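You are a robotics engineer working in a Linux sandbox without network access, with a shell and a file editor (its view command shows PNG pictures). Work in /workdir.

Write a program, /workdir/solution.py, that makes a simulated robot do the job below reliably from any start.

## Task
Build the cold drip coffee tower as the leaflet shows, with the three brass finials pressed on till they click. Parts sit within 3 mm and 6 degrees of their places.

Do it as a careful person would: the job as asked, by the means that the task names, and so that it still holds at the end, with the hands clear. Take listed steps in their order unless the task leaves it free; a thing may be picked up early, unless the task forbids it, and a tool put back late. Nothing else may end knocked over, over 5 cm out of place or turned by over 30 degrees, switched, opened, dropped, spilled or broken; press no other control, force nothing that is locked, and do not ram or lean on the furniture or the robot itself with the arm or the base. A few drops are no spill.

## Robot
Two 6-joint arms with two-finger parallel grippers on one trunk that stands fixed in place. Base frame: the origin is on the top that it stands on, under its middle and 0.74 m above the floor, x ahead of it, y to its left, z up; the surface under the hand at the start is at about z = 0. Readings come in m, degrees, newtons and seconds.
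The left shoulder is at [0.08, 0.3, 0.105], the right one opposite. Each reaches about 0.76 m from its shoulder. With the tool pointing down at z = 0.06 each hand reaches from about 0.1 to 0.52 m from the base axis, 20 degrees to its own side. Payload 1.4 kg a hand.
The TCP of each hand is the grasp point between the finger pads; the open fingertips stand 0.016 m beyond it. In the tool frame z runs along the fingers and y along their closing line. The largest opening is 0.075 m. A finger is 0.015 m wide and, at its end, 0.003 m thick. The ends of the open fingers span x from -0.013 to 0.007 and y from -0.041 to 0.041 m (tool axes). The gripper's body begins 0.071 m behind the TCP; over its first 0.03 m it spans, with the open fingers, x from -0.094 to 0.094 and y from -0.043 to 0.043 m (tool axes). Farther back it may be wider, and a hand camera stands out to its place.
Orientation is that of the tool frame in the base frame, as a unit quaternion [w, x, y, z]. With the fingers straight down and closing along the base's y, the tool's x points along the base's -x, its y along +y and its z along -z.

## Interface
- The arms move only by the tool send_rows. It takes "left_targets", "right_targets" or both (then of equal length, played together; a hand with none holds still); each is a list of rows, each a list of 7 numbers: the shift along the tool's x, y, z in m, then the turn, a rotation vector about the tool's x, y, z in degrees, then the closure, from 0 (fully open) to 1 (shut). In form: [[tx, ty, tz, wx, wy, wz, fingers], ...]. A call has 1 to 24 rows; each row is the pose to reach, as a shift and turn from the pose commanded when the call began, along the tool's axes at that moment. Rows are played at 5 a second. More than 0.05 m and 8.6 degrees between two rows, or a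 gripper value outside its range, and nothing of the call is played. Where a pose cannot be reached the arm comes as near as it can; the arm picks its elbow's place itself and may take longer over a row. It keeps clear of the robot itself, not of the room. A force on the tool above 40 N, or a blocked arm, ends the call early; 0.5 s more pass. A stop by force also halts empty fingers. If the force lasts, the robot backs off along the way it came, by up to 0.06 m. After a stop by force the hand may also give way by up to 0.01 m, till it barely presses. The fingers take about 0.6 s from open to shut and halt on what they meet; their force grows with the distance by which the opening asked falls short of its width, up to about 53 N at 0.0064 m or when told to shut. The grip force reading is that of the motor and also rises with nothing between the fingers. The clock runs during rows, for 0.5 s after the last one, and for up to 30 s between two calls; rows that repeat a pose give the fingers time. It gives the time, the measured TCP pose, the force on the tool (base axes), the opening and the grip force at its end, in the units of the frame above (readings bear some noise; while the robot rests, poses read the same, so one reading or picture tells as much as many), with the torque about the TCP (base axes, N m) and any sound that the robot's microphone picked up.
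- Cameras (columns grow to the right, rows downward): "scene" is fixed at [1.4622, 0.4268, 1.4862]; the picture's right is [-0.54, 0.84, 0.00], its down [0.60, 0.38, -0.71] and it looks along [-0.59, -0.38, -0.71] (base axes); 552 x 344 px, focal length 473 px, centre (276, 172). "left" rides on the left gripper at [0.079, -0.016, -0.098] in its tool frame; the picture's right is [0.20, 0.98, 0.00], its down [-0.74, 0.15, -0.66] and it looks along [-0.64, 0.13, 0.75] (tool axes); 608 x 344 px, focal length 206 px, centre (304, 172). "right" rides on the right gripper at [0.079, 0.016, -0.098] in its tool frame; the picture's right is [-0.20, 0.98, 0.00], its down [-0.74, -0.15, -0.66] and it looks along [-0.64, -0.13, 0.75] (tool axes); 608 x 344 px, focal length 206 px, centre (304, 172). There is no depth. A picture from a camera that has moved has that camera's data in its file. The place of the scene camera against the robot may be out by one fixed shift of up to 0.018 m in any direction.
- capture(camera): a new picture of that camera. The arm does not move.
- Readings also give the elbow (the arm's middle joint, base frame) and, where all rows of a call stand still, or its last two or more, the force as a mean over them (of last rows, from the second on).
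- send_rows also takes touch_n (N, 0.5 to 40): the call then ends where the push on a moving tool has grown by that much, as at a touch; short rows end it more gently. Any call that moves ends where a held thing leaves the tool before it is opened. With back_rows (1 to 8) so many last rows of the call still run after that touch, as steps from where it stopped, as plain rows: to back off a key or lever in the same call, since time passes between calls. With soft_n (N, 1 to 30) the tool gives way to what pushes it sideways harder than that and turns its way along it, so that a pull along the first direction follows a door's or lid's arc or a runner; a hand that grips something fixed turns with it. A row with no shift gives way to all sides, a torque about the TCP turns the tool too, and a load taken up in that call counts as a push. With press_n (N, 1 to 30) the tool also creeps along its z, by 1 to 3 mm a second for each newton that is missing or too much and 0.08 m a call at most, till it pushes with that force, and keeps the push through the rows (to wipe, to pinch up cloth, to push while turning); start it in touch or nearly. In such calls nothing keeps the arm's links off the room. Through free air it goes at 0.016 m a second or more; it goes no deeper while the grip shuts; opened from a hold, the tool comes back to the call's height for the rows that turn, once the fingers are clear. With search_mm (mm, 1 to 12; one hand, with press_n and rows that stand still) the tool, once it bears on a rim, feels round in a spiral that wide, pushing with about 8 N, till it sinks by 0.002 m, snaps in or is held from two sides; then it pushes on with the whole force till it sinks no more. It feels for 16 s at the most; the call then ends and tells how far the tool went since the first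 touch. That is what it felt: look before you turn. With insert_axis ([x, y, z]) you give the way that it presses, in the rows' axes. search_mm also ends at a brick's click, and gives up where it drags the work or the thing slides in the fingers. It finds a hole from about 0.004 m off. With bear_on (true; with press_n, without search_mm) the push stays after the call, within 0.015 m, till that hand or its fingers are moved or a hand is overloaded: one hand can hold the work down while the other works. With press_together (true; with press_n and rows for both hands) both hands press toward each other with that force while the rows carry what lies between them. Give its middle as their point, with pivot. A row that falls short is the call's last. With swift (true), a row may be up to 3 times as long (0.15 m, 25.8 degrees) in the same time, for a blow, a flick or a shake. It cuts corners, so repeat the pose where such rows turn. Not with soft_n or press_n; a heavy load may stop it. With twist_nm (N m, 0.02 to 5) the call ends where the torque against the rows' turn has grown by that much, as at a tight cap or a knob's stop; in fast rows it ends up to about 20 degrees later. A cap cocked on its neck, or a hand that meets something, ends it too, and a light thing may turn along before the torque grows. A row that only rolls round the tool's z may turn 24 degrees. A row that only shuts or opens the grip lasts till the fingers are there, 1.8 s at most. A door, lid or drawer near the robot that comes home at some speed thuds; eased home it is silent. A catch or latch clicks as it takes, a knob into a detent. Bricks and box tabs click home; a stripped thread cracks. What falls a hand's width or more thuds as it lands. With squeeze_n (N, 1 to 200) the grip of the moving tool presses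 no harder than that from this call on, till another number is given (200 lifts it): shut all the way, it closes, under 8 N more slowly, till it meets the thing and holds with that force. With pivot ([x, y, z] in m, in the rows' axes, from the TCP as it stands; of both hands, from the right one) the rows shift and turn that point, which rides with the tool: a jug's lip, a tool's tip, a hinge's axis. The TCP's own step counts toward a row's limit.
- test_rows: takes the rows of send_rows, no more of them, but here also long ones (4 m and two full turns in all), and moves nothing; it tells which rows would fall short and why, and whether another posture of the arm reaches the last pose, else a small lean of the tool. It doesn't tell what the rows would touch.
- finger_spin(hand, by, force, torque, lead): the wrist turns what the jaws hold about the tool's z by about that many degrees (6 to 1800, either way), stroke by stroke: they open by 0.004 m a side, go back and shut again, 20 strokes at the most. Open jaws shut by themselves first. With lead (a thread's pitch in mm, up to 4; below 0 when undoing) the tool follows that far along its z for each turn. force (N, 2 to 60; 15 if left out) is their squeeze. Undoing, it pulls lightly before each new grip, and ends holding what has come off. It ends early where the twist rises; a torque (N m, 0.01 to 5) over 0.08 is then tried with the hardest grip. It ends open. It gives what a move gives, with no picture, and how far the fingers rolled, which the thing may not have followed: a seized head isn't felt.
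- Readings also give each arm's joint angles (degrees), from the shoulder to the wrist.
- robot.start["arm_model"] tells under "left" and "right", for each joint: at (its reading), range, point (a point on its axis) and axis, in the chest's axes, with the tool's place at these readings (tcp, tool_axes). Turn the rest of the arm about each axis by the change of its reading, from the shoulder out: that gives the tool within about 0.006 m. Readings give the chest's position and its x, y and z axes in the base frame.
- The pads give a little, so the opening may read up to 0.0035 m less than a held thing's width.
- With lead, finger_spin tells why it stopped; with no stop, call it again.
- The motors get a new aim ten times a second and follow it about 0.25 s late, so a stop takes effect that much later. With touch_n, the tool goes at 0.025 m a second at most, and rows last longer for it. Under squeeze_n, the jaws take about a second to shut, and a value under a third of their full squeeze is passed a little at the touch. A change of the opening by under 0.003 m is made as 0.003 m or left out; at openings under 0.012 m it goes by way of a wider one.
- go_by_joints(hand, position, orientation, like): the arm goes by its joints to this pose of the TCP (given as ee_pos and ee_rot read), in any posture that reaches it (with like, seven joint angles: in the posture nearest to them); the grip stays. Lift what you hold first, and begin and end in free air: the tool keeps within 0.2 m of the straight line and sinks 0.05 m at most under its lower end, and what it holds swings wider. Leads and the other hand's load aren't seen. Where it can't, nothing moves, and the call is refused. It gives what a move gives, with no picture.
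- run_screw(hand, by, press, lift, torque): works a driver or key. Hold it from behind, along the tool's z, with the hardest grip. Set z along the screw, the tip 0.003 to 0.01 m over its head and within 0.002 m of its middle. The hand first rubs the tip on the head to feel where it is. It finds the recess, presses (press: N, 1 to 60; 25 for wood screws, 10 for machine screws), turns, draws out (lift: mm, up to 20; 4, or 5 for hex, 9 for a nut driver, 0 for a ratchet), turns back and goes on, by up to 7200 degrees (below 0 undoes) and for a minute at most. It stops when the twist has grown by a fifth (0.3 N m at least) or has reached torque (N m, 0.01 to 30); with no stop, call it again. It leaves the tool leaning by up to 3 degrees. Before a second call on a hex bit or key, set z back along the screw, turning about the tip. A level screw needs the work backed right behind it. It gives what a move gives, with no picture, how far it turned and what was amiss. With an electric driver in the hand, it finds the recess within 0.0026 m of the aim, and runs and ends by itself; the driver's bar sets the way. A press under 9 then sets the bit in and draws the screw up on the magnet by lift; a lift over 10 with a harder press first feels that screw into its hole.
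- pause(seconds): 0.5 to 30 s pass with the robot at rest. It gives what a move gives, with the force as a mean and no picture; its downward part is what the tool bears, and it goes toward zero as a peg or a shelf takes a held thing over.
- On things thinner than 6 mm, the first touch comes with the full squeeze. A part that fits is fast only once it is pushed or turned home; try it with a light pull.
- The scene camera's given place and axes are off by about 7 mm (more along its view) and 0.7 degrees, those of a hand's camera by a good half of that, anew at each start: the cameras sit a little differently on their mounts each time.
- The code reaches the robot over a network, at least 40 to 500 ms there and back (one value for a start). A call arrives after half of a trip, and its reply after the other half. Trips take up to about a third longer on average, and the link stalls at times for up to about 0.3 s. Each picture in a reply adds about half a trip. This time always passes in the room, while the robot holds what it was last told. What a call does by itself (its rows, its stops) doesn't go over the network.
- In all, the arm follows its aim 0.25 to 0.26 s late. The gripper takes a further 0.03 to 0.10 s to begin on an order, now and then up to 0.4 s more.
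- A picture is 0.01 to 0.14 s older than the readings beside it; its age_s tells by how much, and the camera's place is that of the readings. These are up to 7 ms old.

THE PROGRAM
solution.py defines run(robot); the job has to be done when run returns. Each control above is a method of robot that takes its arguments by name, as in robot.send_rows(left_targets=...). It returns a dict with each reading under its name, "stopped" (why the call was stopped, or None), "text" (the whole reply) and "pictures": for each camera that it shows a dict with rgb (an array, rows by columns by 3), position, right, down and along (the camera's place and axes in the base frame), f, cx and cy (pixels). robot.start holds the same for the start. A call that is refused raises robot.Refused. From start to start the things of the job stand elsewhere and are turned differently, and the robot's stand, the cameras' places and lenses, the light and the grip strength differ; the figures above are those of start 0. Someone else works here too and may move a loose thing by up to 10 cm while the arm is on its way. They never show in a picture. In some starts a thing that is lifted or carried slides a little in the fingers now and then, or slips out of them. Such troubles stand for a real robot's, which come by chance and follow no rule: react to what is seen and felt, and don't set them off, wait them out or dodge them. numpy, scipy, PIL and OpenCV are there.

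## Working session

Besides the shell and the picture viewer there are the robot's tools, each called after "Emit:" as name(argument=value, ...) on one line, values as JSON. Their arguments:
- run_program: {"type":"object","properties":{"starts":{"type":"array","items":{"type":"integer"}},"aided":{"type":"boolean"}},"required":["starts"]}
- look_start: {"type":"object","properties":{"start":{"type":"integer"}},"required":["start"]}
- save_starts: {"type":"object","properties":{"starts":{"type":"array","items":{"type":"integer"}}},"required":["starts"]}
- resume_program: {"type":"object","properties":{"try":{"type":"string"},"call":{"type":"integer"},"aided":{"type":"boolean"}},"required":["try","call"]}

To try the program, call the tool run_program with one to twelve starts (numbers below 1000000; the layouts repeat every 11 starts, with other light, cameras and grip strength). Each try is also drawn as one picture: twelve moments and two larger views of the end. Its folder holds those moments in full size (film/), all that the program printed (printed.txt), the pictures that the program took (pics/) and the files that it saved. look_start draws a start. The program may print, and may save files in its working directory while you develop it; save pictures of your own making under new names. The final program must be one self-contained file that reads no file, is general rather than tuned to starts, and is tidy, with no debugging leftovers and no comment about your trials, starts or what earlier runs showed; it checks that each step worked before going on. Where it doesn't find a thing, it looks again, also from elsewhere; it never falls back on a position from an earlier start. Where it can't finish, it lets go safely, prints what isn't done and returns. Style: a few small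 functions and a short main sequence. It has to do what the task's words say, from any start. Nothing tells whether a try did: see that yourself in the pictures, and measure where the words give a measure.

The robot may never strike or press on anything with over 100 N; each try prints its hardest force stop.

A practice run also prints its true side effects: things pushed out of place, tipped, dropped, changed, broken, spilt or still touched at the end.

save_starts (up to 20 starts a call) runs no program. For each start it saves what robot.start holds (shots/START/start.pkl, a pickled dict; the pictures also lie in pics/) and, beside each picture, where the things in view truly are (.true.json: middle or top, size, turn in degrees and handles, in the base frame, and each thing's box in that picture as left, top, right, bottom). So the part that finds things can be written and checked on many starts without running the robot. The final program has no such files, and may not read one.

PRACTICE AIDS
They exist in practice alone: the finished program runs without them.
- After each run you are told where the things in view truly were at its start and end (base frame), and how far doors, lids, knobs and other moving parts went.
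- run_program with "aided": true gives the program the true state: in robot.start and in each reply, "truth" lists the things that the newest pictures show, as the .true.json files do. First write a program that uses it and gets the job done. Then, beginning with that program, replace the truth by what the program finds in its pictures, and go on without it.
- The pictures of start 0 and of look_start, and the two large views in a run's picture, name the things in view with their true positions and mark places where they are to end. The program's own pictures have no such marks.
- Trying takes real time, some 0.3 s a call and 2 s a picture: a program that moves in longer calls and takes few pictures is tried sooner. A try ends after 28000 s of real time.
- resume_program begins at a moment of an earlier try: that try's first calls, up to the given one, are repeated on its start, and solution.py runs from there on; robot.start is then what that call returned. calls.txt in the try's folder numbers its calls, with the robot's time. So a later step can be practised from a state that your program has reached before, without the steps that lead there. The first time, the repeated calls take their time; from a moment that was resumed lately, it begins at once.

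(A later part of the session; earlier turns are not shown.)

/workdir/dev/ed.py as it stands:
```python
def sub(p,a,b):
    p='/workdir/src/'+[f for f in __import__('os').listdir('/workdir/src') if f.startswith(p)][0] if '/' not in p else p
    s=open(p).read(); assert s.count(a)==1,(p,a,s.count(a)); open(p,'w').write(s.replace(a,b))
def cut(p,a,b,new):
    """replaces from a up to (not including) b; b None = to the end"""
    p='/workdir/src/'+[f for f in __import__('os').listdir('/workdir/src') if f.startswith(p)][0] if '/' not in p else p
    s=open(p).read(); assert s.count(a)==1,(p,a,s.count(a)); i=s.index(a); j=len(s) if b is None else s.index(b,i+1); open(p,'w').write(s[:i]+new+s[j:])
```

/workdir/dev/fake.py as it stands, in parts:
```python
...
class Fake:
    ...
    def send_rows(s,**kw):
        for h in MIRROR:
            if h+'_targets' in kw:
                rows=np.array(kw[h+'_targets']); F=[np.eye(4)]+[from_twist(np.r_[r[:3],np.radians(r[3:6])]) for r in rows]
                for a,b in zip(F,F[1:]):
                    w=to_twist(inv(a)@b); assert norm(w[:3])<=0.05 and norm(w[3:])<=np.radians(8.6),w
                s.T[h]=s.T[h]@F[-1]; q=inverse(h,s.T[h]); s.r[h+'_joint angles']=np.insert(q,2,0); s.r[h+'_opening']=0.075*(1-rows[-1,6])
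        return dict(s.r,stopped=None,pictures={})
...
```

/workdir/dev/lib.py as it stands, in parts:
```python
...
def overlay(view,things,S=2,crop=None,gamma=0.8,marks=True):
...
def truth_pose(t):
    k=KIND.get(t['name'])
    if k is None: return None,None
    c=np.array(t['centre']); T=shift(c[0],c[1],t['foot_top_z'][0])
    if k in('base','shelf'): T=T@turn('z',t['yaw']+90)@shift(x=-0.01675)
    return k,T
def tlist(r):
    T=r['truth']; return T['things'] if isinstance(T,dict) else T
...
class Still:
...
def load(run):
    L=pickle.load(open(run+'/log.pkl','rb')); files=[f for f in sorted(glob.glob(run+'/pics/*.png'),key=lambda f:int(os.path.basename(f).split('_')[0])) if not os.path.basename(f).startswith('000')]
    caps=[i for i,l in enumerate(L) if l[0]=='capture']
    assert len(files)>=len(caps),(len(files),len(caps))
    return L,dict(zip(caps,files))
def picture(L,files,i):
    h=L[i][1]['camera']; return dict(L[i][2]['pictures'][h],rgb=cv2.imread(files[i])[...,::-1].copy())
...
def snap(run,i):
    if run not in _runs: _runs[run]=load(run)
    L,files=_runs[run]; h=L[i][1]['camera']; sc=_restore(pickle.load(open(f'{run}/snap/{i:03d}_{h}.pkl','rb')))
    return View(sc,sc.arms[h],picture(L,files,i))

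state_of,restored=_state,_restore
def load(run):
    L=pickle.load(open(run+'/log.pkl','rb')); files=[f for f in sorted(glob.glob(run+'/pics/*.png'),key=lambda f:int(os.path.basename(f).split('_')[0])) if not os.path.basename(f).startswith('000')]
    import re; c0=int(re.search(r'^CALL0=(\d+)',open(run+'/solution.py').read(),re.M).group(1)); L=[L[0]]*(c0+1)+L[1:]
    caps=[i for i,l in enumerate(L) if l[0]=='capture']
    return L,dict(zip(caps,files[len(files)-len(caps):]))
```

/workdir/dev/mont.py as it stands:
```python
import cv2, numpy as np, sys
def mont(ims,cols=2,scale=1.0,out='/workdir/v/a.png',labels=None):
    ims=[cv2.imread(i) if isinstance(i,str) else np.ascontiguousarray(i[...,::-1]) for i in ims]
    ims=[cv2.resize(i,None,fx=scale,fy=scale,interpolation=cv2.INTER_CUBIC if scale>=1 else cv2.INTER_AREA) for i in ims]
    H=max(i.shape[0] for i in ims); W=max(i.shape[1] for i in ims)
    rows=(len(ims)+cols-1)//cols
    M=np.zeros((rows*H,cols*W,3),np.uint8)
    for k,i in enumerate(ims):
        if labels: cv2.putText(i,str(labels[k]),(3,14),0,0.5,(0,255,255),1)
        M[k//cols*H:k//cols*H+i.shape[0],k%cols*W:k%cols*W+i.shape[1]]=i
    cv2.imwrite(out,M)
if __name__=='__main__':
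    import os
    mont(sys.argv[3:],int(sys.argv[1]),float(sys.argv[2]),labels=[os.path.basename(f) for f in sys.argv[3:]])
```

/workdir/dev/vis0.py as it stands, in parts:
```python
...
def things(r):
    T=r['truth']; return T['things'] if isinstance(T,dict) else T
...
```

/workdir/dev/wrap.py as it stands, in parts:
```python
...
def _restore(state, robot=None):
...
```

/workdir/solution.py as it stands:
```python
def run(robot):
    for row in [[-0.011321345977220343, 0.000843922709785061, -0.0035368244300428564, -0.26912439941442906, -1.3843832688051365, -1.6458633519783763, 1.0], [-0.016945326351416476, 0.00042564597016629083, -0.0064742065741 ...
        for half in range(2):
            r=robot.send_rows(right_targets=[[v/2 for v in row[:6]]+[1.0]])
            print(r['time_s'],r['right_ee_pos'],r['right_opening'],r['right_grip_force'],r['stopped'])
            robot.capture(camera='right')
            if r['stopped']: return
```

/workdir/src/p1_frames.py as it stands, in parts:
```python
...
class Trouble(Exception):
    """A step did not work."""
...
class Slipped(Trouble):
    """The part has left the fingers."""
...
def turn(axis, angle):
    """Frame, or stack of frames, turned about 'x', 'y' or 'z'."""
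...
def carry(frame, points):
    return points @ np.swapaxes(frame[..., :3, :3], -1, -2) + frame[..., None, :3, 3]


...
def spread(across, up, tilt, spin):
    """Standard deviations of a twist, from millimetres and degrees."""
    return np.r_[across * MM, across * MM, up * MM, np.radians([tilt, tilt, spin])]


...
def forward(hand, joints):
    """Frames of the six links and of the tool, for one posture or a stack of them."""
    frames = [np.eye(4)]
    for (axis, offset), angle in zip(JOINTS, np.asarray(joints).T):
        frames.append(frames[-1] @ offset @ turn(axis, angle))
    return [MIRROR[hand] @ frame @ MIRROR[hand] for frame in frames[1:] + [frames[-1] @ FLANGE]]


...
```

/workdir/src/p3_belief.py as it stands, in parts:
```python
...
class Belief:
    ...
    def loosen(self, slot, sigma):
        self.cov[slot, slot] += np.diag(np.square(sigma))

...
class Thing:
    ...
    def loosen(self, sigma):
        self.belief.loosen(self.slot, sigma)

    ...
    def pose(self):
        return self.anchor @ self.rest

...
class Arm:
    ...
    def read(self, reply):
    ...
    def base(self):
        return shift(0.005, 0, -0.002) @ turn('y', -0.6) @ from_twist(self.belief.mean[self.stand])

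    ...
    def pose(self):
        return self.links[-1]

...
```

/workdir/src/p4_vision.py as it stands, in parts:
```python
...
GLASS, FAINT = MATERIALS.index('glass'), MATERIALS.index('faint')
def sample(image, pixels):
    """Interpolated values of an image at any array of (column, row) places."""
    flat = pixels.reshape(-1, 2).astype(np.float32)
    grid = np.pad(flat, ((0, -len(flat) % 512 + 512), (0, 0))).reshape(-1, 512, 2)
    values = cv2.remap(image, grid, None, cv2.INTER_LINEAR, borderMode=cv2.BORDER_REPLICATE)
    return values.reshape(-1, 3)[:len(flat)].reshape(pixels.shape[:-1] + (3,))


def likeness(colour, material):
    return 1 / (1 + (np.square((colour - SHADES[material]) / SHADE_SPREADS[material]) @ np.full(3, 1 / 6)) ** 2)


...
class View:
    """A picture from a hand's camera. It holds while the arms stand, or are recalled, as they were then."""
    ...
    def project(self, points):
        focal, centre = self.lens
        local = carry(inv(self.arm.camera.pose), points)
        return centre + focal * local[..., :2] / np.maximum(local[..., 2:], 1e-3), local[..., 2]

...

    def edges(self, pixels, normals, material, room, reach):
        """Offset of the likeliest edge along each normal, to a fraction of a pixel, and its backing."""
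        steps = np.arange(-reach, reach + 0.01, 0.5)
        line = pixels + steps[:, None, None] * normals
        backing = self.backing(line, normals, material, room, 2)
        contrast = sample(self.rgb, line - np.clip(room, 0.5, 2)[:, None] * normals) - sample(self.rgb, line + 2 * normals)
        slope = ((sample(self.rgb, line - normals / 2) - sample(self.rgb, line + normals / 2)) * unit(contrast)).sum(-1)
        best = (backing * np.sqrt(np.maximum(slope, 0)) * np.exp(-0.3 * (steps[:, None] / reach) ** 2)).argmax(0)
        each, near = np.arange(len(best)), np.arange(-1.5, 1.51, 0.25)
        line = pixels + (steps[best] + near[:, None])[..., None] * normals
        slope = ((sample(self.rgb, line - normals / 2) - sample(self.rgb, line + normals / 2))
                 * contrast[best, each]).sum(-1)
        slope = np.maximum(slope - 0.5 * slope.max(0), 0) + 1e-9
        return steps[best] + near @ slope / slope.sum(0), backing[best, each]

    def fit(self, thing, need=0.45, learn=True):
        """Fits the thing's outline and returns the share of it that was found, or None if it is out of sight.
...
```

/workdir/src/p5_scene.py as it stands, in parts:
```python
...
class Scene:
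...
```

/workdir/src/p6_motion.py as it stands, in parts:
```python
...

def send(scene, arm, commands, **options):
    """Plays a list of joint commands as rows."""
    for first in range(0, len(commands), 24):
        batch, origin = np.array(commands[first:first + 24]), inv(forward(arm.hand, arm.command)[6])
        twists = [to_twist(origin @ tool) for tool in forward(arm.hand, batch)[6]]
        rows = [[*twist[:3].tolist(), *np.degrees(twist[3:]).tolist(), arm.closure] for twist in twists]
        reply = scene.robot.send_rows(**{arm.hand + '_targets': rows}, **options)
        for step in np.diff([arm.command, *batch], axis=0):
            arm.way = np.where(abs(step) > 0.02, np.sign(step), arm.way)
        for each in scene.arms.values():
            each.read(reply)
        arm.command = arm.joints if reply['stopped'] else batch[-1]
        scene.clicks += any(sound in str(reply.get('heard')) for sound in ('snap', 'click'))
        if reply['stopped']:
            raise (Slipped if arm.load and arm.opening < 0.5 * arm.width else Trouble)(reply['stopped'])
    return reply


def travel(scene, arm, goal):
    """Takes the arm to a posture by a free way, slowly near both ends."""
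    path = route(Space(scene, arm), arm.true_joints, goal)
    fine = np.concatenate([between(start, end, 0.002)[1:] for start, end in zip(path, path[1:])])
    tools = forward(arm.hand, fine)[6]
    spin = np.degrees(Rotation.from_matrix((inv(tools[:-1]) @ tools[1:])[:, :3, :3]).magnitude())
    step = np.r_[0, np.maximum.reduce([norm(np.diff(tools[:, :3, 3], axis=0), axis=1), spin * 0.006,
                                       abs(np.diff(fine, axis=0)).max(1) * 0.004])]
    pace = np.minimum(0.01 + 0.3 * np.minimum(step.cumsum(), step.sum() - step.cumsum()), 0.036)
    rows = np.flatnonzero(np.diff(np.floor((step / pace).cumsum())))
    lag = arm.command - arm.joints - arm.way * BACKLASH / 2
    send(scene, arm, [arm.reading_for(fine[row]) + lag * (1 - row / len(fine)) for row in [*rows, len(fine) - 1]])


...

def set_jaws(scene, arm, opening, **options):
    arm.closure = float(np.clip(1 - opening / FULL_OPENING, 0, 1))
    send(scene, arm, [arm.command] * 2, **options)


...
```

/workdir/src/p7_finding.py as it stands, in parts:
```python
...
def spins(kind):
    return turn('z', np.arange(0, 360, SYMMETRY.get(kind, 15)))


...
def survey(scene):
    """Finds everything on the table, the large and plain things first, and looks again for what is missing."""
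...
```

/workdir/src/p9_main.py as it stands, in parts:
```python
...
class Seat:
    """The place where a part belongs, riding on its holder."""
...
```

```bash
cd /workdir; cp -r src /tmp/src_bak4; python3 - <<'E'
exec(open('dev/ed.py').read())
cut('p6','def send(','def travel(','''def row_length(joints):
    """The steps between postures, each as a share of the longest row that is used."""
    tools = forward('right', joints)[6]
    spin = np.degrees(Rotation.from_matrix((inv(tools[:-1]) @ tools[1:])[:, :3, :3]).magnitude())
    return np.maximum.reduce([norm(np.diff(tools[:, :3, 3], axis=0), axis=1) / 0.045, spin / 7.5,
                              abs(np.diff(joints, axis=0)).max(1) / 11])


def send(scene, arm, commands):
    """Plays a list of joint commands as rows, and raises if the arm is stopped or cannot follow."""
    line = np.array([arm.command, *commands])
    line = np.concatenate([np.linspace(start, end, 2 + int(length))[1:]
                           for start, end, length in zip(line, line[1:], row_length(line))])
    for batch in np.split(line, range(24, len(line), 24)):
        twists = map(to_twist, inv(forward(arm.hand, arm.command)[6]) @ forward(arm.hand, batch)[6])
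        rows = [[*twist[:3].tolist(), *np.degrees(twist[3:]).tolist(), arm.closure] for twist in twists]
        reply = scene.robot.send_rows(**{arm.hand + '_targets': rows})
        for step in np.diff([arm.command, *batch], axis=0):
            arm.way = np.where(abs(step) > 0.02, np.sign(step), arm.way)
        for each in scene.arms.values():
            each.read(reply)
        halted = reply['stopped'] or 'out of reach' in reply['text'] and 'the arm fell short'
        arm.command = arm.joints if halted else batch[-1]
        scene.clicks += any(sound in str(reply.get('heard')) for sound in ('snap', 'click'))
        if arm.load and arm.opening < 0.5 * arm.width:
            raise Slipped(f'the {arm.load.kind} has slipped out of the fingers')
        if halted:
            raise Trouble(halted)
    return reply


''')
sub('p6','''    tools = forward(arm.hand, fine)[6]
    spin = np.degrees(Rotation.from_matrix((inv(tools[:-1]) @ tools[1:])[:, :3, :3]).magnitude())
    step = np.r_[0, np.maximum.reduce([norm(np.diff(tools[:, :3, 3], axis=0), axis=1), spin * 0.006,
                                       abs(np.diff(fine, axis=0)).max(1) * 0.004])]
    pace = np.minimum(0.01 + 0.3 * np.minimum(step.cumsum(), step.sum() - step.cumsum()), 0.036)
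''','''    step = row_length(np.array([path[0], *fine]))
    pace = np.minimum(0.22 + 0.3 * np.minimum(step.cumsum(), step.sum() - step.cumsum()), 0.8)
''')
sub('p6','''def set_jaws(scene, arm, opening, **options):''','''def set_jaws(scene, arm, opening):''')
sub('p6','''[arm.command] * 2, **options)''','''[arm.command] * 2)''')
E
grep -c "out of reach" runs/02[12]*/say.txt; grep -h "out of reach" runs/02[12]*/say.txt | cut -c1-230 | head -30; for r in runs/02[12]_*; do awk -v r=$r '/STEP/{s=$0} /\] find/{ if (s) print r, s, $0}' $r/say.txt | cut -c1-200; done
```

```text
runs/021_start11/say.txt:0
runs/021_start12/say.txt:0
runs/021_start13/say.txt:0
runs/021_start14/say.txt:0
runs/021_start15/say.txt:0
runs/021_start16/say.txt:0
runs/021_start17/say.txt:0
runs/021_start18/say.txt:0
runs/021_start20/say.txt:0
runs/021_start21/say.txt:0
runs/022_start22/say.txt:0
runs/022_start23/say.txt:0
runs/022_start25/say.txt:0
runs/022_start26/say.txt:0
runs/022_start27/say.txt:4
runs/022_start28/say.txt:0
runs/022_start29/say.txt:0
runs/022_start30/say.txt:0
[120 206s 179r] TEXT right hand out of reach, approached as far as the arm can: row 1 (row 1: the arm would meet the robot's body; short by 0.007 m and 0.0 degrees)
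[121 206s 179r] TEXT right hand out of reach, approached as far as the arm can: row 1 (row 1: the arm would meet the robot's body; short by 0.008 m and 1.0 degrees)
[122 207s 180r] TEXT right hand out of reach, approached as far as the arm can: row 1 (row 1: the arm would meet the robot's body; short by 0.008 m and 1.0 degrees)
[146 248s 202r] TEXT right hand out of reach, approached as far as the arm can: row 17 (row 17: joint 1 at its end (1 is at the shoulder); short by 0.006 m and 1.0 degrees)
runs/021_start11 [45 125s 204r] STEP drip dish [55 140s 211r] find drip:0.85@0.47,-0.13 drip:0.85@0.47,-0.14 drip:0.85@0.47,-0.13 drip:0.87@0.47,-0.14
runs/022_start23 [50 118s 139r] STEP drip dish [60 133s 146r] find drip:0.81@0.39,-0.11 drip:0.80@0.40,-0.11 drip:0.82@0.39,-0.11 drip:0.81@0.40,-0.10
runs/022_start25 [135 220s 194r] STEP pale post 1 [146 241s 206r] find rack:0.88@0.30,-0.66 rack:0.35@0.39,-0.68
runs/022_start27 [110 186s 170r] STEP funnel [132 224s 189r] find funn:0.64@0.02,-0.18 funn:0.62@0.02,-0.18 funn:0.66@0.02,-0.19 funn:0.62@0.03,-0.19awk: fatal: cannot open file `runs/021_start19/say.txt' for reading: No such file or directory
```

```bash
cd /workdir; cat > dev/sur2.py <<'E'
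"""replays the first sweep of runs through survey(); per kind: best score at a true spot / at a wrong spot"""
exec(open('/workdir/dev/lib.py').read())
class Second(Exception): pass
def one(run):
    global sweep,say,weigh
    L,files=load(run); sc=Scene(Still(L[0][2])); n=[0]
    ends=glob.glob(run+'/snap/step99*'); end=int(ends[0].split('_')[-1][:-4]) if ends else len(L)
    T={}
    for _,_,r in L[:end]:
        if r.get('truth'):
            for t in tlist(r):
                k,P=truth_pose(t)
                if k: T[(k,tuple(P[:2,3].round(2)))]=P
    def sweep(scene,slope):
        out=[]
        if n[0]: raise Second()
        n[0]=1; seen_left=False
        for i in range(1,end):
            name,kw,r=L[i]
            if name=='capture' and kw['camera']=='right' and seen_left: break
            if 'right_ee_pos' in r:
                for a in sc.arms.values(): a.read(r)
            if name=='capture': out.append(View(sc,sc.arms[kw['camera']],picture(L,files,i))); seen_left|=kw['camera']=='left'
        return out
    rec={}
    def say(*a): pass
    def weigh(scene,views,thing,pose,*a):
        s=_weigh(scene,views,thing,pose,*a)
        ok=any(k==thing.kind and norm(P[:2,3]-thing.pose[:2,3])<0.02 for (k,_),P in T.items())
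        rec.setdefault(thing.kind,[0,0]); rec[thing.kind][1-ok]=max(rec[thing.kind][1-ok],s); return s
    t0=time.time(); note=''
    try: survey(sc)
    except Second: note='SECOND '+str([t.kind for t in sc.things if not t.parent][:4])
    bad=[t.kind for t in sc.things[:13] if t.known and t.kind not in('rack','leaflet') and not any(k==t.kind and norm(P[:2,3]-t.pose[:2,3])<0.02 for (k,_),P in T.items())]
    os.makedirs('/tmp/fnd',exist_ok=True)
    if not note and not bad: pickle.dump(state_of(sc),open(f'/tmp/fnd/{int(run.split("start")[1])%11}.pkl','wb'))
    return f"{run[5:]:12s} {time.time()-t0:3.0f}s "+' '.join(f'{k[:4]} {rec[k][0]*100:.0f}/{rec[k][1]*100:.0f}' for k in sorted(rec) if k not in('rack','leaflet'))+f" rack {max(rec.get('rack',[0]))*100:.0f} {note} {'BAD '+str(bad) if bad else ''}"
_weigh=weigh
def set_jaws(*a): pass
if __name__=='__main__':
    import multiprocessing as mp
    runs=[r for a in sys.argv[1:] for r in sorted(glob.glob('runs/'+a+'*'))]
    with mp.Pool(2,maxtasksperchild=1) as p:
        for r in p.imap(one,runs): print(r,flush=True)
E
export OMP_NUM_THREADS=1 OPENBLAS_NUM_THREADS=1; python3 dev/sur2.py 022 021 2>&1 | tail -40
```

```text
022_start22   25s base 80/38 cara 71/43 coff 68/51 drip 82/17 filt 86/40 funn 80/58 glob 74/46 lid 89/18 shel 92/51 spre 85/34 rack 72  
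022_start23   30s base 75/35 cara 74/53 coff 67/48 drip 88/18 filt 88/42 funn 78/53 glob 79/38 lid 84/30 shel 94/47 spre 89/0 rack 71  
022_start25   28s base 66/41 cara 78/45 coff 79/50 drip 87/18 filt 82/27 funn 83/56 glob 76/44 lid 0/90 shel 92/48 spre 80/35 rack 72  BAD ['lid']
022_start26   27s base 69/37 cara 79/47 coff 75/46 drip 86/22 filt 90/36 funn 66/63 glob 77/51 lid 0/91 shel 94/43 spre 85/0 rack 66  BAD ['lid']
022_start27   31s base 74/34 cara 74/53 coff 66/55 drip 81/22 filt 88/32 funn 77/55 glob 77/42 lid 87/33 shel 92/48 spre 83/36 rack 75  
022_start28   22s base 73/39 cara 65/46 coff 68/51 drip 82/15 filt 88/17 funn 72/45 glob 68/46 lid 0/88 shel 94/48 spre 75/21 rack 69  BAD ['lid']
022_start29   23s base 66/42 cara 77/58 coff 76/45 drip 81/18 filt 85/32 funn 79/55 glob 79/48 lid 0/74 shel 96/49 spre 88/33 rack 66  BAD ['lid']
022_start30   24s base 72/35 cara 78/49 coff 75/47 drip 81/22 filt 88/33 funn 70/51 glob 71/44 lid 0/89 shel 88/54 spre 82/9 rack 68  BAD ['lid']
021_start11   27s base 78/39 cara 71/47 coff 69/47 drip 77/17 filt 88/35 funn 83/61 glob 77/55 lid 0/87 shel 94/41 spre 84/0 rack 72  BAD ['lid']
multiprocessing.pool.RemoteTraceback: 
"""
Traceback (most recent call last):
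  File "/workdir/dev/sur2.py", line 6, in one
    L,files=load(run); sc=Scene(Still(L[0][2])); n=[0]
            ~~~~^^^^^
  File "<string>", line 62, in load
FileNotFoundError: [Errno 2] No such file or directory: 'runs/021_start12/log.pkl'
"""

The above exception was the direct cause of the following exception:

Traceback (most recent call last):
  File "/workdir/dev/sur2.py", line 44, in <module>
    for r in p.imap(one,runs): print(r,flush=True)
             ~~~~~~^^^^^^^^^^
FileNotFoundError: [Errno 2] No such file or directory: 'runs/021_start12/log.pkl'
```

```bash
cd /workdir; export OMP_NUM_THREADS=1; grep -A22 "STEP funnel" runs/022_start22/say.txt | cut -c1-150; cat > /tmp/q.py <<'E'
exec(open('/workdir/dev/lib.py').read())
run='runs/022_start22'
import re
T=open(run+'/say.txt').read(); blk=T.split('STEP funnel')[1].split('STEP')[0]
calls=[int(m) for m in re.findall(r'\[(\d+) \d+s \d+r\] (?:pick|lifted|hover|near|after)',blk)]
caps=sorted(int(os.path.basename(f).split('_')[0]) for f in glob.glob(run+'/snap/[0-9]*.pkl'))
sel=[c for c in caps if calls[0]<=c<=calls[-1]]
sel=[sel[i] for i in (0,2,3,4,-2,-1)]
ims=[]
for i in sel:
    v=snap(run,i); t=[t for t in v.scene.things if t.kind=='funnel'][0]
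    v.fit(v.arm.fingers); s=v.fit(t,need=0.3); m,d=v.project(carry(t.pose,np.array([[0,0,0.012]]))); m=m[0]; r=0.045*206/d[0]
    print(i,s,d)
    im=overlay(v,[t],6,(m[0]-r,m[1]-r*.75,m[0]+r,m[1]+r*.75),gamma=1.2); ims.append(cv2.resize(im,(500,375),interpolation=cv2.INTER_AREA))
mont(ims,3,1,labels=sel)
E
python3 /tmp/q.py
```

```text
[89 150s 141r] STEP funnel
[90 154s 142r] choose funnel [20.      1.1971  1.1989] [ 0.2134 -0.076   0.    ]
[93 159s 144r] pick 0.9 [  1.4   0.8  35.4   3.9   6.2 -10.7]
[95 160s 145r] pick 0.87 [ 0.4  0.3 11.8 -2.  -5.8  4.7]
[97 163s 147r] closed 0.0525 [-0.4  0.7 -0.8  3.   2.9 -0.7]
[99 165s 148r] lifted 0.0525 [0.78] [ -0.4  -0.7  -0.  -24.4  10.4   2.3]
[103 174s 155r] hover [0.83 0.75 0.49 0.25] [ 0.4  0.  24.8] 0.8 sd [1.1 0.5 0.7] lag [ 0.1 -0.1  0.1  0.1  0.1  0.3]
[107 176s 158r] near [0.76 0.78 0.59 0.33] [ 0.3  1.2 12.2] 0.4 sd [0.8 0.3 0.6] lag [-0.1 -0.   0.3 -0.3 -0.3 -0.2]
[112 179s 160r] near [0.71 0.74 0.5  0.33] [ 0.7 -0.6 11.1] 0.2 sd [0.7 0.3 0.6] lag [ 0.1 -0.  -0.4  0.1  0.  -0. ]
[115 181s 163r] down [0.7  0.77 0.32 0.13] [0.  4.5 8.4] 2.1 sd [0.8 0.3 0.6] lag [-0.   0.9  1.3 -0.  -0.4  0.2]
[124 190s 170r] near [0.76 0.78 0.58 0.08] [ 0.  -1.  14.5] 0.3 sd [0.6 0.3 0.5] lag [-0.4  0.1 -0.2  0.2 -0.3 -0.1]
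[127 191s 172r] near [0.7  0.8  0.54 0.44] [-0.4  1.  12.2] 0.5 sd [0.5 0.3 0.4] lag [-0.2  0.5 -0.1  0.  -0.2 -0.5]
[131 193s 175r] near [0.8  0.74 0.58 0.25] [ 0.7  0.  12.2] 0.3 sd [0.5 0.2 0.4] lag [-0.  -0.3 -0.1 -0.1  0.1  0.2]
[134 196s 178r] down [0.67 0.71 0.48 0.42] [ 0.2 -0.9  4.1] 0.4 sd [0.5 0.3 0.5] lag [-0.1  0.1  1.1 -1.2 -0.1  0.2]
[139 199s 182r] near [0.73 0.68 0.56 0.36] [ 0.6 -0.8 12.4] 0.4 sd [0.5 0.3 0.4] lag [-0.3 -0.2 -0.1 -0.1 -0.2 -0. ]
[144 202s 186r] near [0.79 0.71 0.44 0.65] [ 1.2  1.  10.6] 0.2 sd [0.3 0.2 0.3] lag [ 0.   0.  -0.1 -0.  -0.1  0.1]
[149 205s 189r] near [0.77 0.77 0.62 0.81] [ 1.4  0.9 10.9] 0.3 sd [0.3 0.2 0.3] lag [-0.3 -0.2  0.2 -0.1 -0.3 -0.1]
[152 207s 192r] down [0.69 0.78 0.5  0.76] [ 1.5 -0.1  2.4] 0.8 sd [0.3 0.2 0.2] lag [-0.1  0.5  0.5 -0.5 -0.1  0.1]
[156 211s 195r] after [0.73 0.63 0.43 1.  ] [ 1.7 -0.8  2.4] 1.4 sd [0.2 0.2 0.2] lag [ 0.   0.5 -0.5  0.4  0.   0.1]
[156 211s 195r] STEP pale post 1
[158 218s 197r] choose pale post [25.      0.8211  1.103 ] [ 0.3389 -0.6287  0.008 ]
[161 223s 200r] pick 1.0 [ -1.5   3.7  86.2 -10.8   2.1  -1.7]
[163 225s 201r] pick 0.94 [  0.3   0.3  33.5 -10.9  -0.9  -1.3]
93 0.9047619047619048 [0.1478]
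99 0.7681159420289855 [0.1336]
102 0.7571428571428571 [0.132]
103 0.9583333333333334 [0.2263]
155 0.7419354838709677 [0.1477]
156 0.48484848484848486 [0.2175]
```

View /workdir/v/a.png

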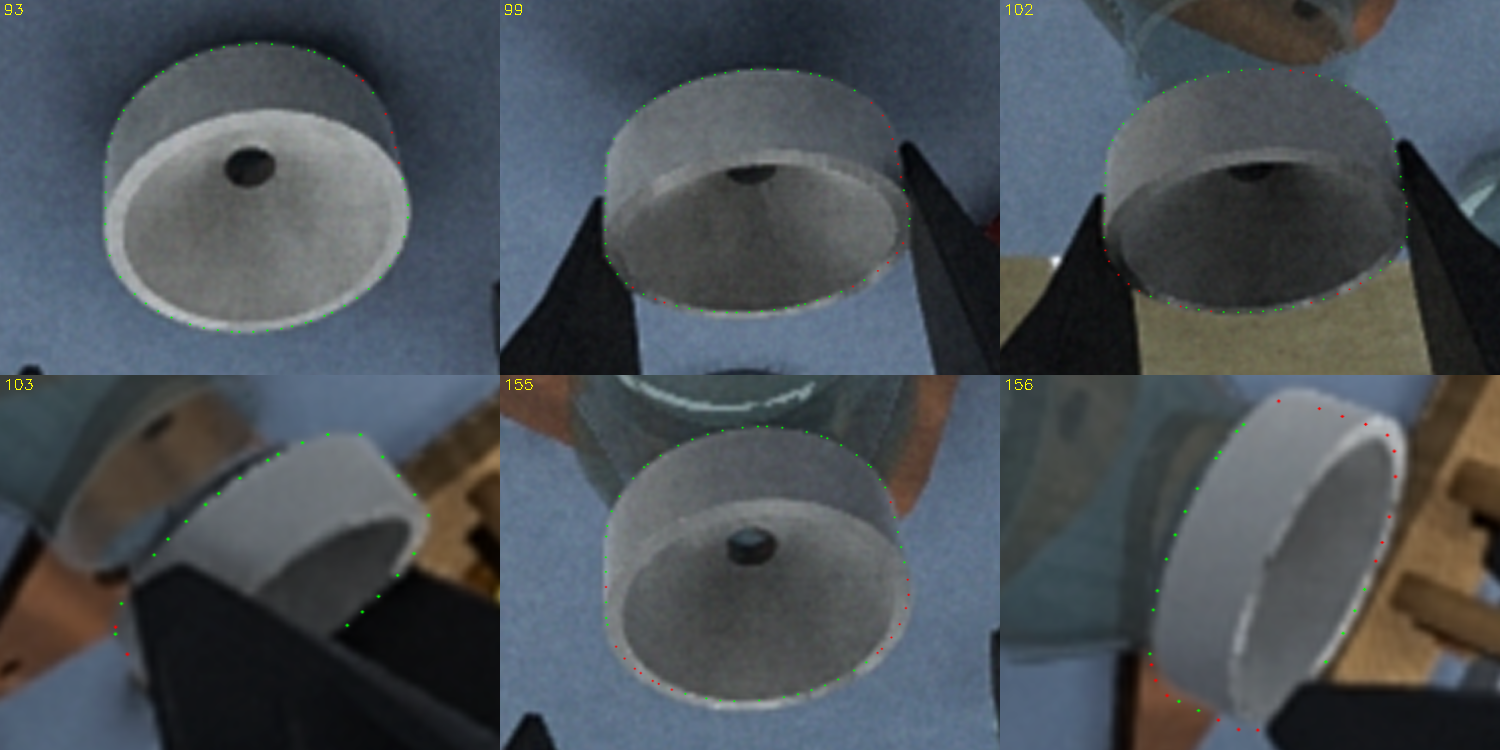

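```bash
cd /workdir; export OMP_NUM_THREADS=1 OPENBLAS_NUM_THREADS=1; cat > dev/bench.py <<'E'
"""mean share of the load's fit per kind over the snapshots of runs, for variants of View.edges"""
exec(open('/workdir/dev/lib.py').read())
import inspect as _i, textwrap
SRC=open('/workdir/src/p4_vision.py').read(); SRC=textwrap.dedent('    def edges'+SRC.split('    def edges')[1].split('    def fit')[0])
def variant(k):
    ns=dict(globals()); exec(SRC.replace("best = (backing *",f"best = (backing * (1 - {k} * likeness(sample(self.colour, line + 2 * normals), material) * (material != GLASS)) *"),ns); return ns['edges']
V=[variant(k) for k in (0,0.6,0.9)]
def one(run):
    out=collections.defaultdict(list)
    caps=sorted(int(os.path.basename(f).split('_')[0]) for f in glob.glob(run+'/snap/[0-9]*.pkl'))
    for i in caps[::2]:
        v=snap(run,i); t=v.scene.arms['right'].load
        if not t: continue
        v.fit(v.arm.fingers); t.loosen(spread(1,1,1,1)); sh=[]
        for f in V:
            View.edges=f; globals()['RANDOM']=np.random.default_rng(1); sh.append(v.fit(t,learn=False))
        if None not in sh: out[t.kind].append(sh)
    return out
if __name__=='__main__':
    import multiprocessing as mp
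    with mp.Pool(2) as p: R=p.map(one,['runs/'+a for a in sys.argv[1:]])
    for k in GRIPS:
        a=np.array(sum([r.get(k,[]) for r in R],[]))
        if len(a): print(f'{k:16s}',len(a),a.mean(0).round(3))
E
time python3 dev/bench.py 022_start22 022_start25 022_start30 022_start23; python3 - <<'E'
import pickle
L=pickle.load(open('/workdir/runs/022_start22/log.pkl','rb'))
T=L[-1][2]['truth']; T=T['things'] if isinstance(T,dict) else T
for t in T: print(t['name'],t['centre'],t['foot_top_z'])
E
```

```text
drip dish        16 [0.822 0.819 0.814]
carafe           19 [0.711 0.711 0.711]
funnel           24 [0.818 0.833 0.835]
pale post        52 [0.682 0.685 0.697]
shelf            28 [0.8   0.796 0.795]
coffee cylinder  17 [0.725 0.725 0.725]
filter           31 [0.874 0.866 0.854]
spreader         43 [0.854 0.822 0.807]
dark post        37 [0.718 0.719 0.72 ]
finial           41 [0.767 0.764 0.767]
globe            12 [0.607 0.607 0.607]
lid              6 [0.771 0.773 0.765]
needle           19 [0.711 0.711 0.712]
tower base [0.279, -0.211, 0.012] [0.0, 0.024]
drip dish [0.294, -0.217, 0.027] [0.019, 0.035]
small carafe [0.297, -0.218, 0.066] [0.022, 0.11]
pale post [0.3, -0.286, 0.093] [0.01, 0.175]
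dark post [0.232, -0.189, 0.23] [0.161, 0.298]
pale post [0.232, -0.19, 0.093] [0.01, 0.175]
dark post [0.349, -0.178, 0.23] [0.161, 0.298]
pale post [0.349, -0.179, 0.093] [0.01, 0.175]
dark post [0.3, -0.286, 0.23] [0.161, 0.298]
tower shelf [0.279, -0.211, 0.282] [0.276, 0.288]
tower shelf [0.295, -0.235, 0.155] [0.149, 0.161]
coffee cylinder [0.294, -0.218, 0.189] [0.141, 0.236]
steel filter [0.294, -0.218, 0.196] [0.165, 0.227]
red spreader [0.294, -0.217, 0.239] [0.23, 0.249]
water globe [0.294, -0.217, 0.321] [0.272, 0.37]
globe lid [0.294, -0.218, 0.372] [0.364, 0.381]
real	0m30.460s
user	0m55.987s
sys	0m0.900s
```

```bash
cd /workdir; export OMP_NUM_THREADS=1 OPENBLAS_NUM_THREADS=1; cat > dev/ctr.py <<'E'
"""history of the offsets (mm) of dish, carafe and funnel from the base's centre"""
exec(open('/workdir/dev/lib.py').read())
for run in sorted(r for a in sys.argv[1:] for r in glob.glob('runs/'+a+'*')):
    if not os.path.exists(run+'/log.pkl'): continue
    L=pickle.load(open(run+'/log.pkl','rb')); H=collections.defaultdict(list); base=None
    for i,(_,_,r) in enumerate(L):
        if not r.get('truth'): continue
        for t in tlist(r):
            k,P=truth_pose(t)
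            if k=='base': base=P
        for t in tlist(r):
            k,P=truth_pose(t)
            if k in('drip dish','carafe','funnel') and base is not None and abs(P[2,3]-{'drip dish':.019,'carafe':.022,'funnel':.102}[k])<0.0012 and norm(P[:2,3]-base[:2,3])<0.02:
                o=tuple(((P-base)[:2,3]*1000).round().astype(int).tolist())
                if not H[k] or norm(np.subtract(o,H[k][-1][1]))>1.1: H[k].append((i,o))
    print(run[5:],' | '.join(k[:4]+' '+' '.join(f'{i}:{o[0]},{o[1]}' for i,o in v[-3:]) for k,v in H.items()))
E
python3 dev/ctr.py 019 020 021 022
```

```text
019_start10 drip 53:0,-1 | cara 81:2,-1 489:-2,-1 | funn 107:2,-1 489:-3,-1
019_start6 drip 52:0,0 | cara 81:1,1 | funn 107:0,2
020_start6 drip 0:0,0 | cara 0:0,1 | funn 0:0,2
021_start11 drip 77:-1,0 | cara 107:0,1 | funn 132:1,2
021_start13 drip 61:0,-1 | cara 91:0,1 124:3,1 128:2,0 | funn 138:3,0
021_start18 
022_start22 drip 56:0,1 | cara 83:0,1 113:4,1 150:3,0 | funn 132:4,1 150:3,-1
022_start23 drip 87:0,1 | cara 118:1,1 146:3,2 | funn 146:4,2
022_start25 drip 68:0,1 | cara 104:0,1 129:2,2 | funn 129:3,2
022_start26 
022_start27 drip 80:0,-1 171:1,-2 | cara 171:1,-5 198:2,-1 203:2,-3
022_start28 drip 52:0,0 | cara 87:2,2 | funn 118:4,2 121:1,2
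022_start29 drip 59:1,1 | cara 89:3,1 92:2,2 119:3,3 | funn 119:4,3
022_start30 drip 75:0,0 | cara 112:2,0 | funn 138:2,0
```

```bash
cd /workdir; export OMP_NUM_THREADS=1 OPENBLAS_NUM_THREADS=1; cat > /tmp/q.py <<'E'
exec(open('/workdir/dev/lib.py').read())
run='runs/'+sys.argv[1]; a,b=int(sys.argv[2]),int(sys.argv[3]); kinds=sys.argv[4].split(',')
L=pickle.load(open(run+'/log.pkl','rb'))
for i in range(a,b):
    n,kw,r=L[i]
    if n=='send_rows' and 'right_targets' in kw:
        j=np.array(r['right_joint angles'])[[0,1,3,4,5,6]]
        R=Rotation.from_quat(np.roll(r['right_ee_rot'],-1)).as_matrix()
        print(i,len(kw['right_targets']),'cmd',(R@np.array(kw['right_targets'][-1][:3])*1000).round(1),'pos',(np.array(r['right_ee_pos'])*1000).round(1),j,r['right_ft_force'])
    if n=='capture' and kw['camera']=='right':
        print('   ',i,[(k,(P[:3,3]*1000).round(0)) for k,P in map(truth_pose,tlist(r)) if k in kinds])
E
python3 /tmp/q.py 022_start22 100 157 funnel,carafe
```

```text
100 12 cmd [ -43.2 -175.5  100.9] pos [ 293.6 -212.2  158.3] [ 20.6 -18.6 113.5  59.4  90.1   0.4] [1.9, 0.9, 2.0]
    102 [('carafe', array([ 294., -218.,   22.])), ('funnel', array([ 297., -218.,  123.]))]
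104 2 cmd [  1.1   1.5 -12.7] pos [ 293.3 -210.9  146.4] [ 21.5 -18.4 116.   57.2  91.2   1.4] [1.1, -0.6, -0.6]
105 1 cmd [ 0.4 -0.9 -0.9] pos [ 294.2 -211.7  145.5] [ 21.2 -18.3 116.1  57.1  91.2   1.7] [-0.3, 0.5, 1.2]
    106 [('carafe', array([ 294., -218.,   22.])), ('funnel', array([ 298., -217.,  111.]))]
108 1 cmd [-2.2 -0.4 -0.6] pos [ 292.  -211.1  143.9] [ 21.4 -18.2 116.3  57.3  91.2   1.7] [2.7, 0.0, 1.4]
109 1 cmd [ 0.7 -0.1  1.4] pos [ 292.3 -212.2  143.7] [ 20.9 -18.2 116.3  57.3  90.6   1.6] [-0.2, 0.4, -1.6]
110 1 cmd [0.5 0.8 1.4] pos [ 292.5 -211.8  144.8] [ 21.  -18.2 116.1  57.4  90.7   1.3] [-0.7, -0.5, -0.4]
    111 [('carafe', array([ 294., -218.,   22.])), ('funnel', array([ 296., -218.,  110.]))]
113 5 cmd [  1.1   1.1 -13.2] pos [ 298.1 -210.1  143.8] [ 21.2 -19.5 117.9  54.2  91.2   1.6] [-0.3, -0.6, 7.5]
    114 [('carafe', array([ 298., -217.,   21.])), ('funnel', array([ 303., -217.,  107.]))]
116 2 cmd [ 3.9  0.1 10.6] pos [ 298.4 -210.2  144.3] [ 21.2 -19.5 117.8  54.3  91.3   1.5] [0.5, 0.4, 1.0]
117 1 cmd [-1.1 -0.4  4.6] pos [ 296.4 -210.6  147. ] [ 21.3 -19.4 117.   55.5  91.3   1.5] [-1.6, -1.4, -2.3]
118 1 cmd [1.8 0.2 2.2] pos [ 298.4 -210.6  150. ] [ 21.2 -19.3 116.4  55.7  91.4   1.6] [0.6, 0.0, -1.6]
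120 1 cmd [-5.1  0.5 -3.9] pos [ 292.8 -210.5  145.9] [ 21.2 -18.3 116.   57.3  90.8   1.8] [-0.1, -0.6, -2.1]
121 1 cmd [2.6 0.7 0.7] pos [ 294.9 -209.1  146.7] [ 21.3 -18.3 116.   56.8  90.6   1.5] [1.4, -0.4, 1.3]
122 1 cmd [-1.3 -2.  -0.5] pos [ 295.  -210.4  146.4] [ 21.4 -18.2 115.9  56.9  91.2   1.8] [-0.1, -0.3, -1.3]
    123 [('carafe', array([ 297., -217.,   22.])), ('funnel', array([ 299., -217.,  112.]))]
125 1 cmd [ 1.2  0.8 -3.7] pos [ 296.  -210.   144.2] [ 21.2 -18.2 116.4  56.3  90.7   0.8] [-0.2, -0.3, 0.3]
    126 [('carafe', array([ 297., -217.,   22.])), ('funnel', array([ 299., -216.,  110.]))]
128 1 cmd [-0.9 -1.   0.7] pos [ 294.7 -211.4  142.2] [ 21.1 -17.7 116.3  56.8  90.7   0.2] [-0.4, 0.2, -1.2]
129 1 cmd [-0.1  0.9  2.6] pos [ 295.2 -210.5  144.7] [ 21.4 -17.8 115.9  57.   91.    0.9] [-0.9, -0.3, -0.6]
    130 [('carafe', array([ 297., -217.,   22.])), ('funnel', array([ 299., -217.,  110.]))]
132 5 cmd [ -1.1   0.3 -15.4] pos [ 293.6 -210.1  136.4] [ 21.6 -18.6 118.5  54.8  91.2   1.2] [0.5, -0.5, 5.5]
    133 [('carafe', array([ 297., -217.,   22.])), ('funnel', array([ 298., -217.,  102.]))]
135 2 cmd [-0.7 -0.2  5.2] pos [ 293.7 -210.4  136.8] [ 21.5 -18.6 118.4  54.9  91.2   1.2] [-0.6, -0.8, -1.6]
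136 1 cmd [ 0.1 -0.   5. ] pos [ 293.3 -210.5  139.7] [ 21.6 -18.6 117.7  55.6  91.2   1.2] [-0.3, -0.4, -0.9]
137 1 cmd [ 1.7 -1.8  4.1] pos [ 294.8 -211.4  144.4] [ 21.1 -17.7 115.9  57.2  90.9   0.9] [-1.1, 0.4, -1.1]
    138 [('carafe', array([ 297., -217.,   22.])), ('funnel', array([ 298., -217.,  110.]))]
140 1 cmd [ 1.1 -1.4 -0.5] pos [ 296.4 -212.5  145. ] [ 20.9 -18.2 116.2  56.6  91.3   1. ] [-0.1, 0.1, 0.1]
141 1 cmd [-2.2  0.7 -2.3] pos [ 294.8 -212.7  142.9] [ 20.9 -18.  116.4  56.8  91.1   1. ] [-2.6, -0.1, -2.1]
142 1 cmd [1.4 0.9 2.4] pos [ 295.5 -212.6  144.3] [ 20.9 -17.9 116.1  56.9  91.    0.8] [-3.0, 0.2, -2.2]
    143 [('carafe', array([ 297., -217.,   22.])), ('funnel', array([ 299., -218.,  110.]))]
145 1 cmd [-2.  -1.   1.1] pos [ 293.3 -214.   144.5] [ 20.9 -17.9 115.9  57.6  91.3   0.8] [-3.5, 0.7, -3.4]
146 1 cmd [1.7 2.2 1.4] pos [ 294.8 -211.5  146.6] [ 21.2 -17.8 115.5  57.5  91.    0.7] [-0.9, -0.7, -1.6]
147 1 cmd [-1.  -2.5 -2.2] pos [ 294.7 -212.7  145. ] [ 20.9 -17.9 115.9  57.3  90.8   0.4] [1.1, 1.8, 0.7]
    148 [('carafe', array([ 297., -217.,   22.])), ('funnel', array([ 298., -218.,  111.]))]
150 5 cmd [ -0.8  -0.  -13. ] pos [ 293.5 -212.9  136.2] [ 20.7 -18.7 118.5  55.1  90.6   0.8] [0.8, 0.3, 4.6]
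    151 [('carafe', array([ 297., -218.,   22.])), ('funnel', array([ 297., -219.,  102.]))]
153 2 cmd [ 0. -0. -0.] pos [ 293.6 -212.9  135.3] [ 20.7 -18.5 118.5  55.1  90.5   0.7] [1.0, 0.0, 1.5]
154 6 cmd [ 0.4  0.  33.2] pos [ 293.7 -213.7  164.6] [ 20.5 -17.5 111.1  61.7  90.5   0.7] [-0.2, 0.4, -1.5]
    155 [('carafe', array([ 297., -218.,   22.])), ('funnel', array([ 297., -219.,  102.]))]
```

```bash
cd /workdir; export OMP_NUM_THREADS=1 OPENBLAS_NUM_THREADS=1; cat > dev/bias.py <<'E'
"""believed minus true offset of the load from its holder after the last 'near' look before the first descent; axes: ahead of the tool, to its left, up"""
exec(open('/workdir/dev/lib.py').read())
import re
out=collections.defaultdict(list)
for run in sorted(r for a in sys.argv[1:] for r in glob.glob('runs/'+a+'*')):
    if not os.path.exists(run+'/log.pkl'): continue
    L,files=load(run); T=open(run+'/say.txt').read()
    for blk in T.split('STEP ')[1:]:
        name=blk.split('\n')[0]; step=[s for s in STEPS if s.name==name][0]
        seq=re.findall(r'\[(\d+) \d+s \d+r\] (near|down) \[([^\]]*)\] \[([^\]]*)\]',blk); tags=''.join(s[1][0] for s in seq)
        if 'nd' not in tags: continue
        c,_,sh,foot=seq[tags.index('nd')]; c=int(c); foot=np.array(foot.split(),float)
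        sc=_restore(pickle.load(open(f'{run}/snap/{c:03d}_left.pkl','rb'))); R=sc.arms['right']; part=R.load
        holder=[t for t in sc.things if t.built==step.on][0]; seat=Seat(holder,step)
        tr=[truth_pose(t) for i in (c-1,c) for t in tlist(L[i][2])]
        def near(t):
            c=[P for k,P in tr if k==t.kind and norm(P[:3,3]-t.pose[:3,3])<0.025]
            return c[0] if c else None
        P,H=near(part),near(holder)
        if P is None or H is None: continue
        if holder.kind in SYMMETRY: H=min(H@spins(holder.kind),key=lambda h:norm(h[:3,:3]-holder.pose[:3,:3]))
        true=(P[:3,3]-(H@seat.offset)[:3,3])*1000
        bel=seat.pose[:3,:3]@foot
        h=np.degrees(np.arctan2(R.pose[1,2],R.pose[0,2]))
        e=turn('z',-h)[:3,:3]@(bel-true); out[step.kind].append((e,run[5:],c,sh,len(re.findall('nd',tags))))
for k,v in out.items():
    E=np.array([e[0] for e in v]); print(f'{k:16s}',len(E),'mean',E.mean(0).round(1),'sd',E.std(0).round(1))
    if k in('funnel','carafe','spreader','lid'):
        for e in v: print('      ',e[0].round(1),*e[1:])
E
python3 dev/bias.py 019 021 022
```

```text
Traceback (most recent call last):
  File "/workdir/dev/bias.py", line 7, in <module>
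    L,files=load(run); T=open(run+'/say.txt').read()
                         ~~~~^^^^^^^^^^^^^^^^
FileNotFoundError: [Errno 2] No such file or directory: 'runs/019_start10/say.txt'
```

```bash
cd /workdir; export OMP_NUM_THREADS=1 OPENBLAS_NUM_THREADS=1; python3 dev/bias.py 021 022
```

```text
drip dish        9 mean [-0.3 -0.1  0.3] sd [0.7 0.7 0.5]
carafe           9 mean [ 0.2  0.2 -0.7] sd [0.6 0.3 0.8]
       [ 0.6 -0.  -1.8] 021_start11 106 0.73 0.75 0.84 0.52 1
       [-0.5  0.5 -0.5] 021_start13 87 0.8  0.76 0.6  0.44 1
       [ 0.6  0.2 -1.1] 022_start22 82 0.74 0.73 0.68 0.53 1
       [ 0.8  0.2 -1.4] 022_start23 117 0.87 0.74 0.55 0.52 1
       [ 0.7 -0.3 -1.9] 022_start25 100 0.81 0.71 0.54 0.59 1
       [-0.5  0.1  0.2] 022_start27 103 0.73 0.74 0.46 0.66 1
       [ 0.9 -0.  -0.2] 022_start28 86 0.72 0.73 0.59 0.63 1
       [-0.9  0.1  0.3] 022_start29 88 0.8  0.75 0.59 0.71 1
       [-0.1  0.7  0.3] 022_start30 111 0.79 0.73 0.75 0.54 1
funnel           9 mean [-1.1 -1.6  1.2] sd [1.1 4.3 2.2]
       [-0.5 -0.3  0.1] 021_start11 131 0.77 0.54 0.77 0.9  1
       [-2.8  1.1  3.2] 021_start13 123 0.91 0.89 0.48 0.24 2
       [-2.6  0.1  3.1] 022_start22 112 0.71 0.74 0.5  0.33 3
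       [-0.  -0.6  2.9] 022_start23 145 0.71 0.73 0.77 1.   1
       [-0.4 -0.2  2.2] 022_start25 128 0.78 0.71 0.77 0.95 1
       [ -2.3 -13.7  -4.3] 022_start27 170 0.39 0.84 0.43 0.71 3
       [-1.2 -0.3  1.8] 022_start28 117 0.79 0.9  0.58 0.62 1
       [ 0.1 -0.   1.5] 022_start29 118 0.74 0.68 0.65 0.86 1
       [-0.3 -0.2  0.4] 022_start30 137 0.76 0.75 0.68 0.81 1
pale post        24 mean [ 0.1  0.1 -2.6] sd [1.5 1.4 1.2]
shelf            10 mean [ 0.7 -0.5 -0.7] sd [0.7 1.  1.3]
coffee cylinder  6 mean [0.7 0.2 0.5] sd [0.5 0.5 0.3]
filter           6 mean [ 2.8 -0.6 -0.3] sd [1.9 0.4 1.5]
spreader         6 mean [-1.3 -0.1  1.1] sd [0.8 0.4 0.9]
       [ 0.1 -0.5 -0.5] 021_start11 382 0.66 0.77 0.73 0.62 1
       [-1.1 -0.6  2.2] 021_start13 391 0.61 0.8  0.68 0.57 1
       [-1.8  0.1  2. ] 022_start22 374 0.62 0.79 0.85 0.42 1
       [-1.3 -0.2  0.6] 022_start23 371 0.69 0.8  0.61 0.5  1
       [-1.3 -0.2  1. ] 022_start25 343 0.66 0.81 0.72 0.78 1
       [-2.4  0.6  1.4] 022_start30 364 0.72 0.92 0.77 0.52 13
dark post        15 mean [ 0.6  0.  -0.1] sd [0.8 0.9 0.7]
globe            2 mean [ 0.5 -1.2  1.1] sd [0.6 1.4 0.6]
```

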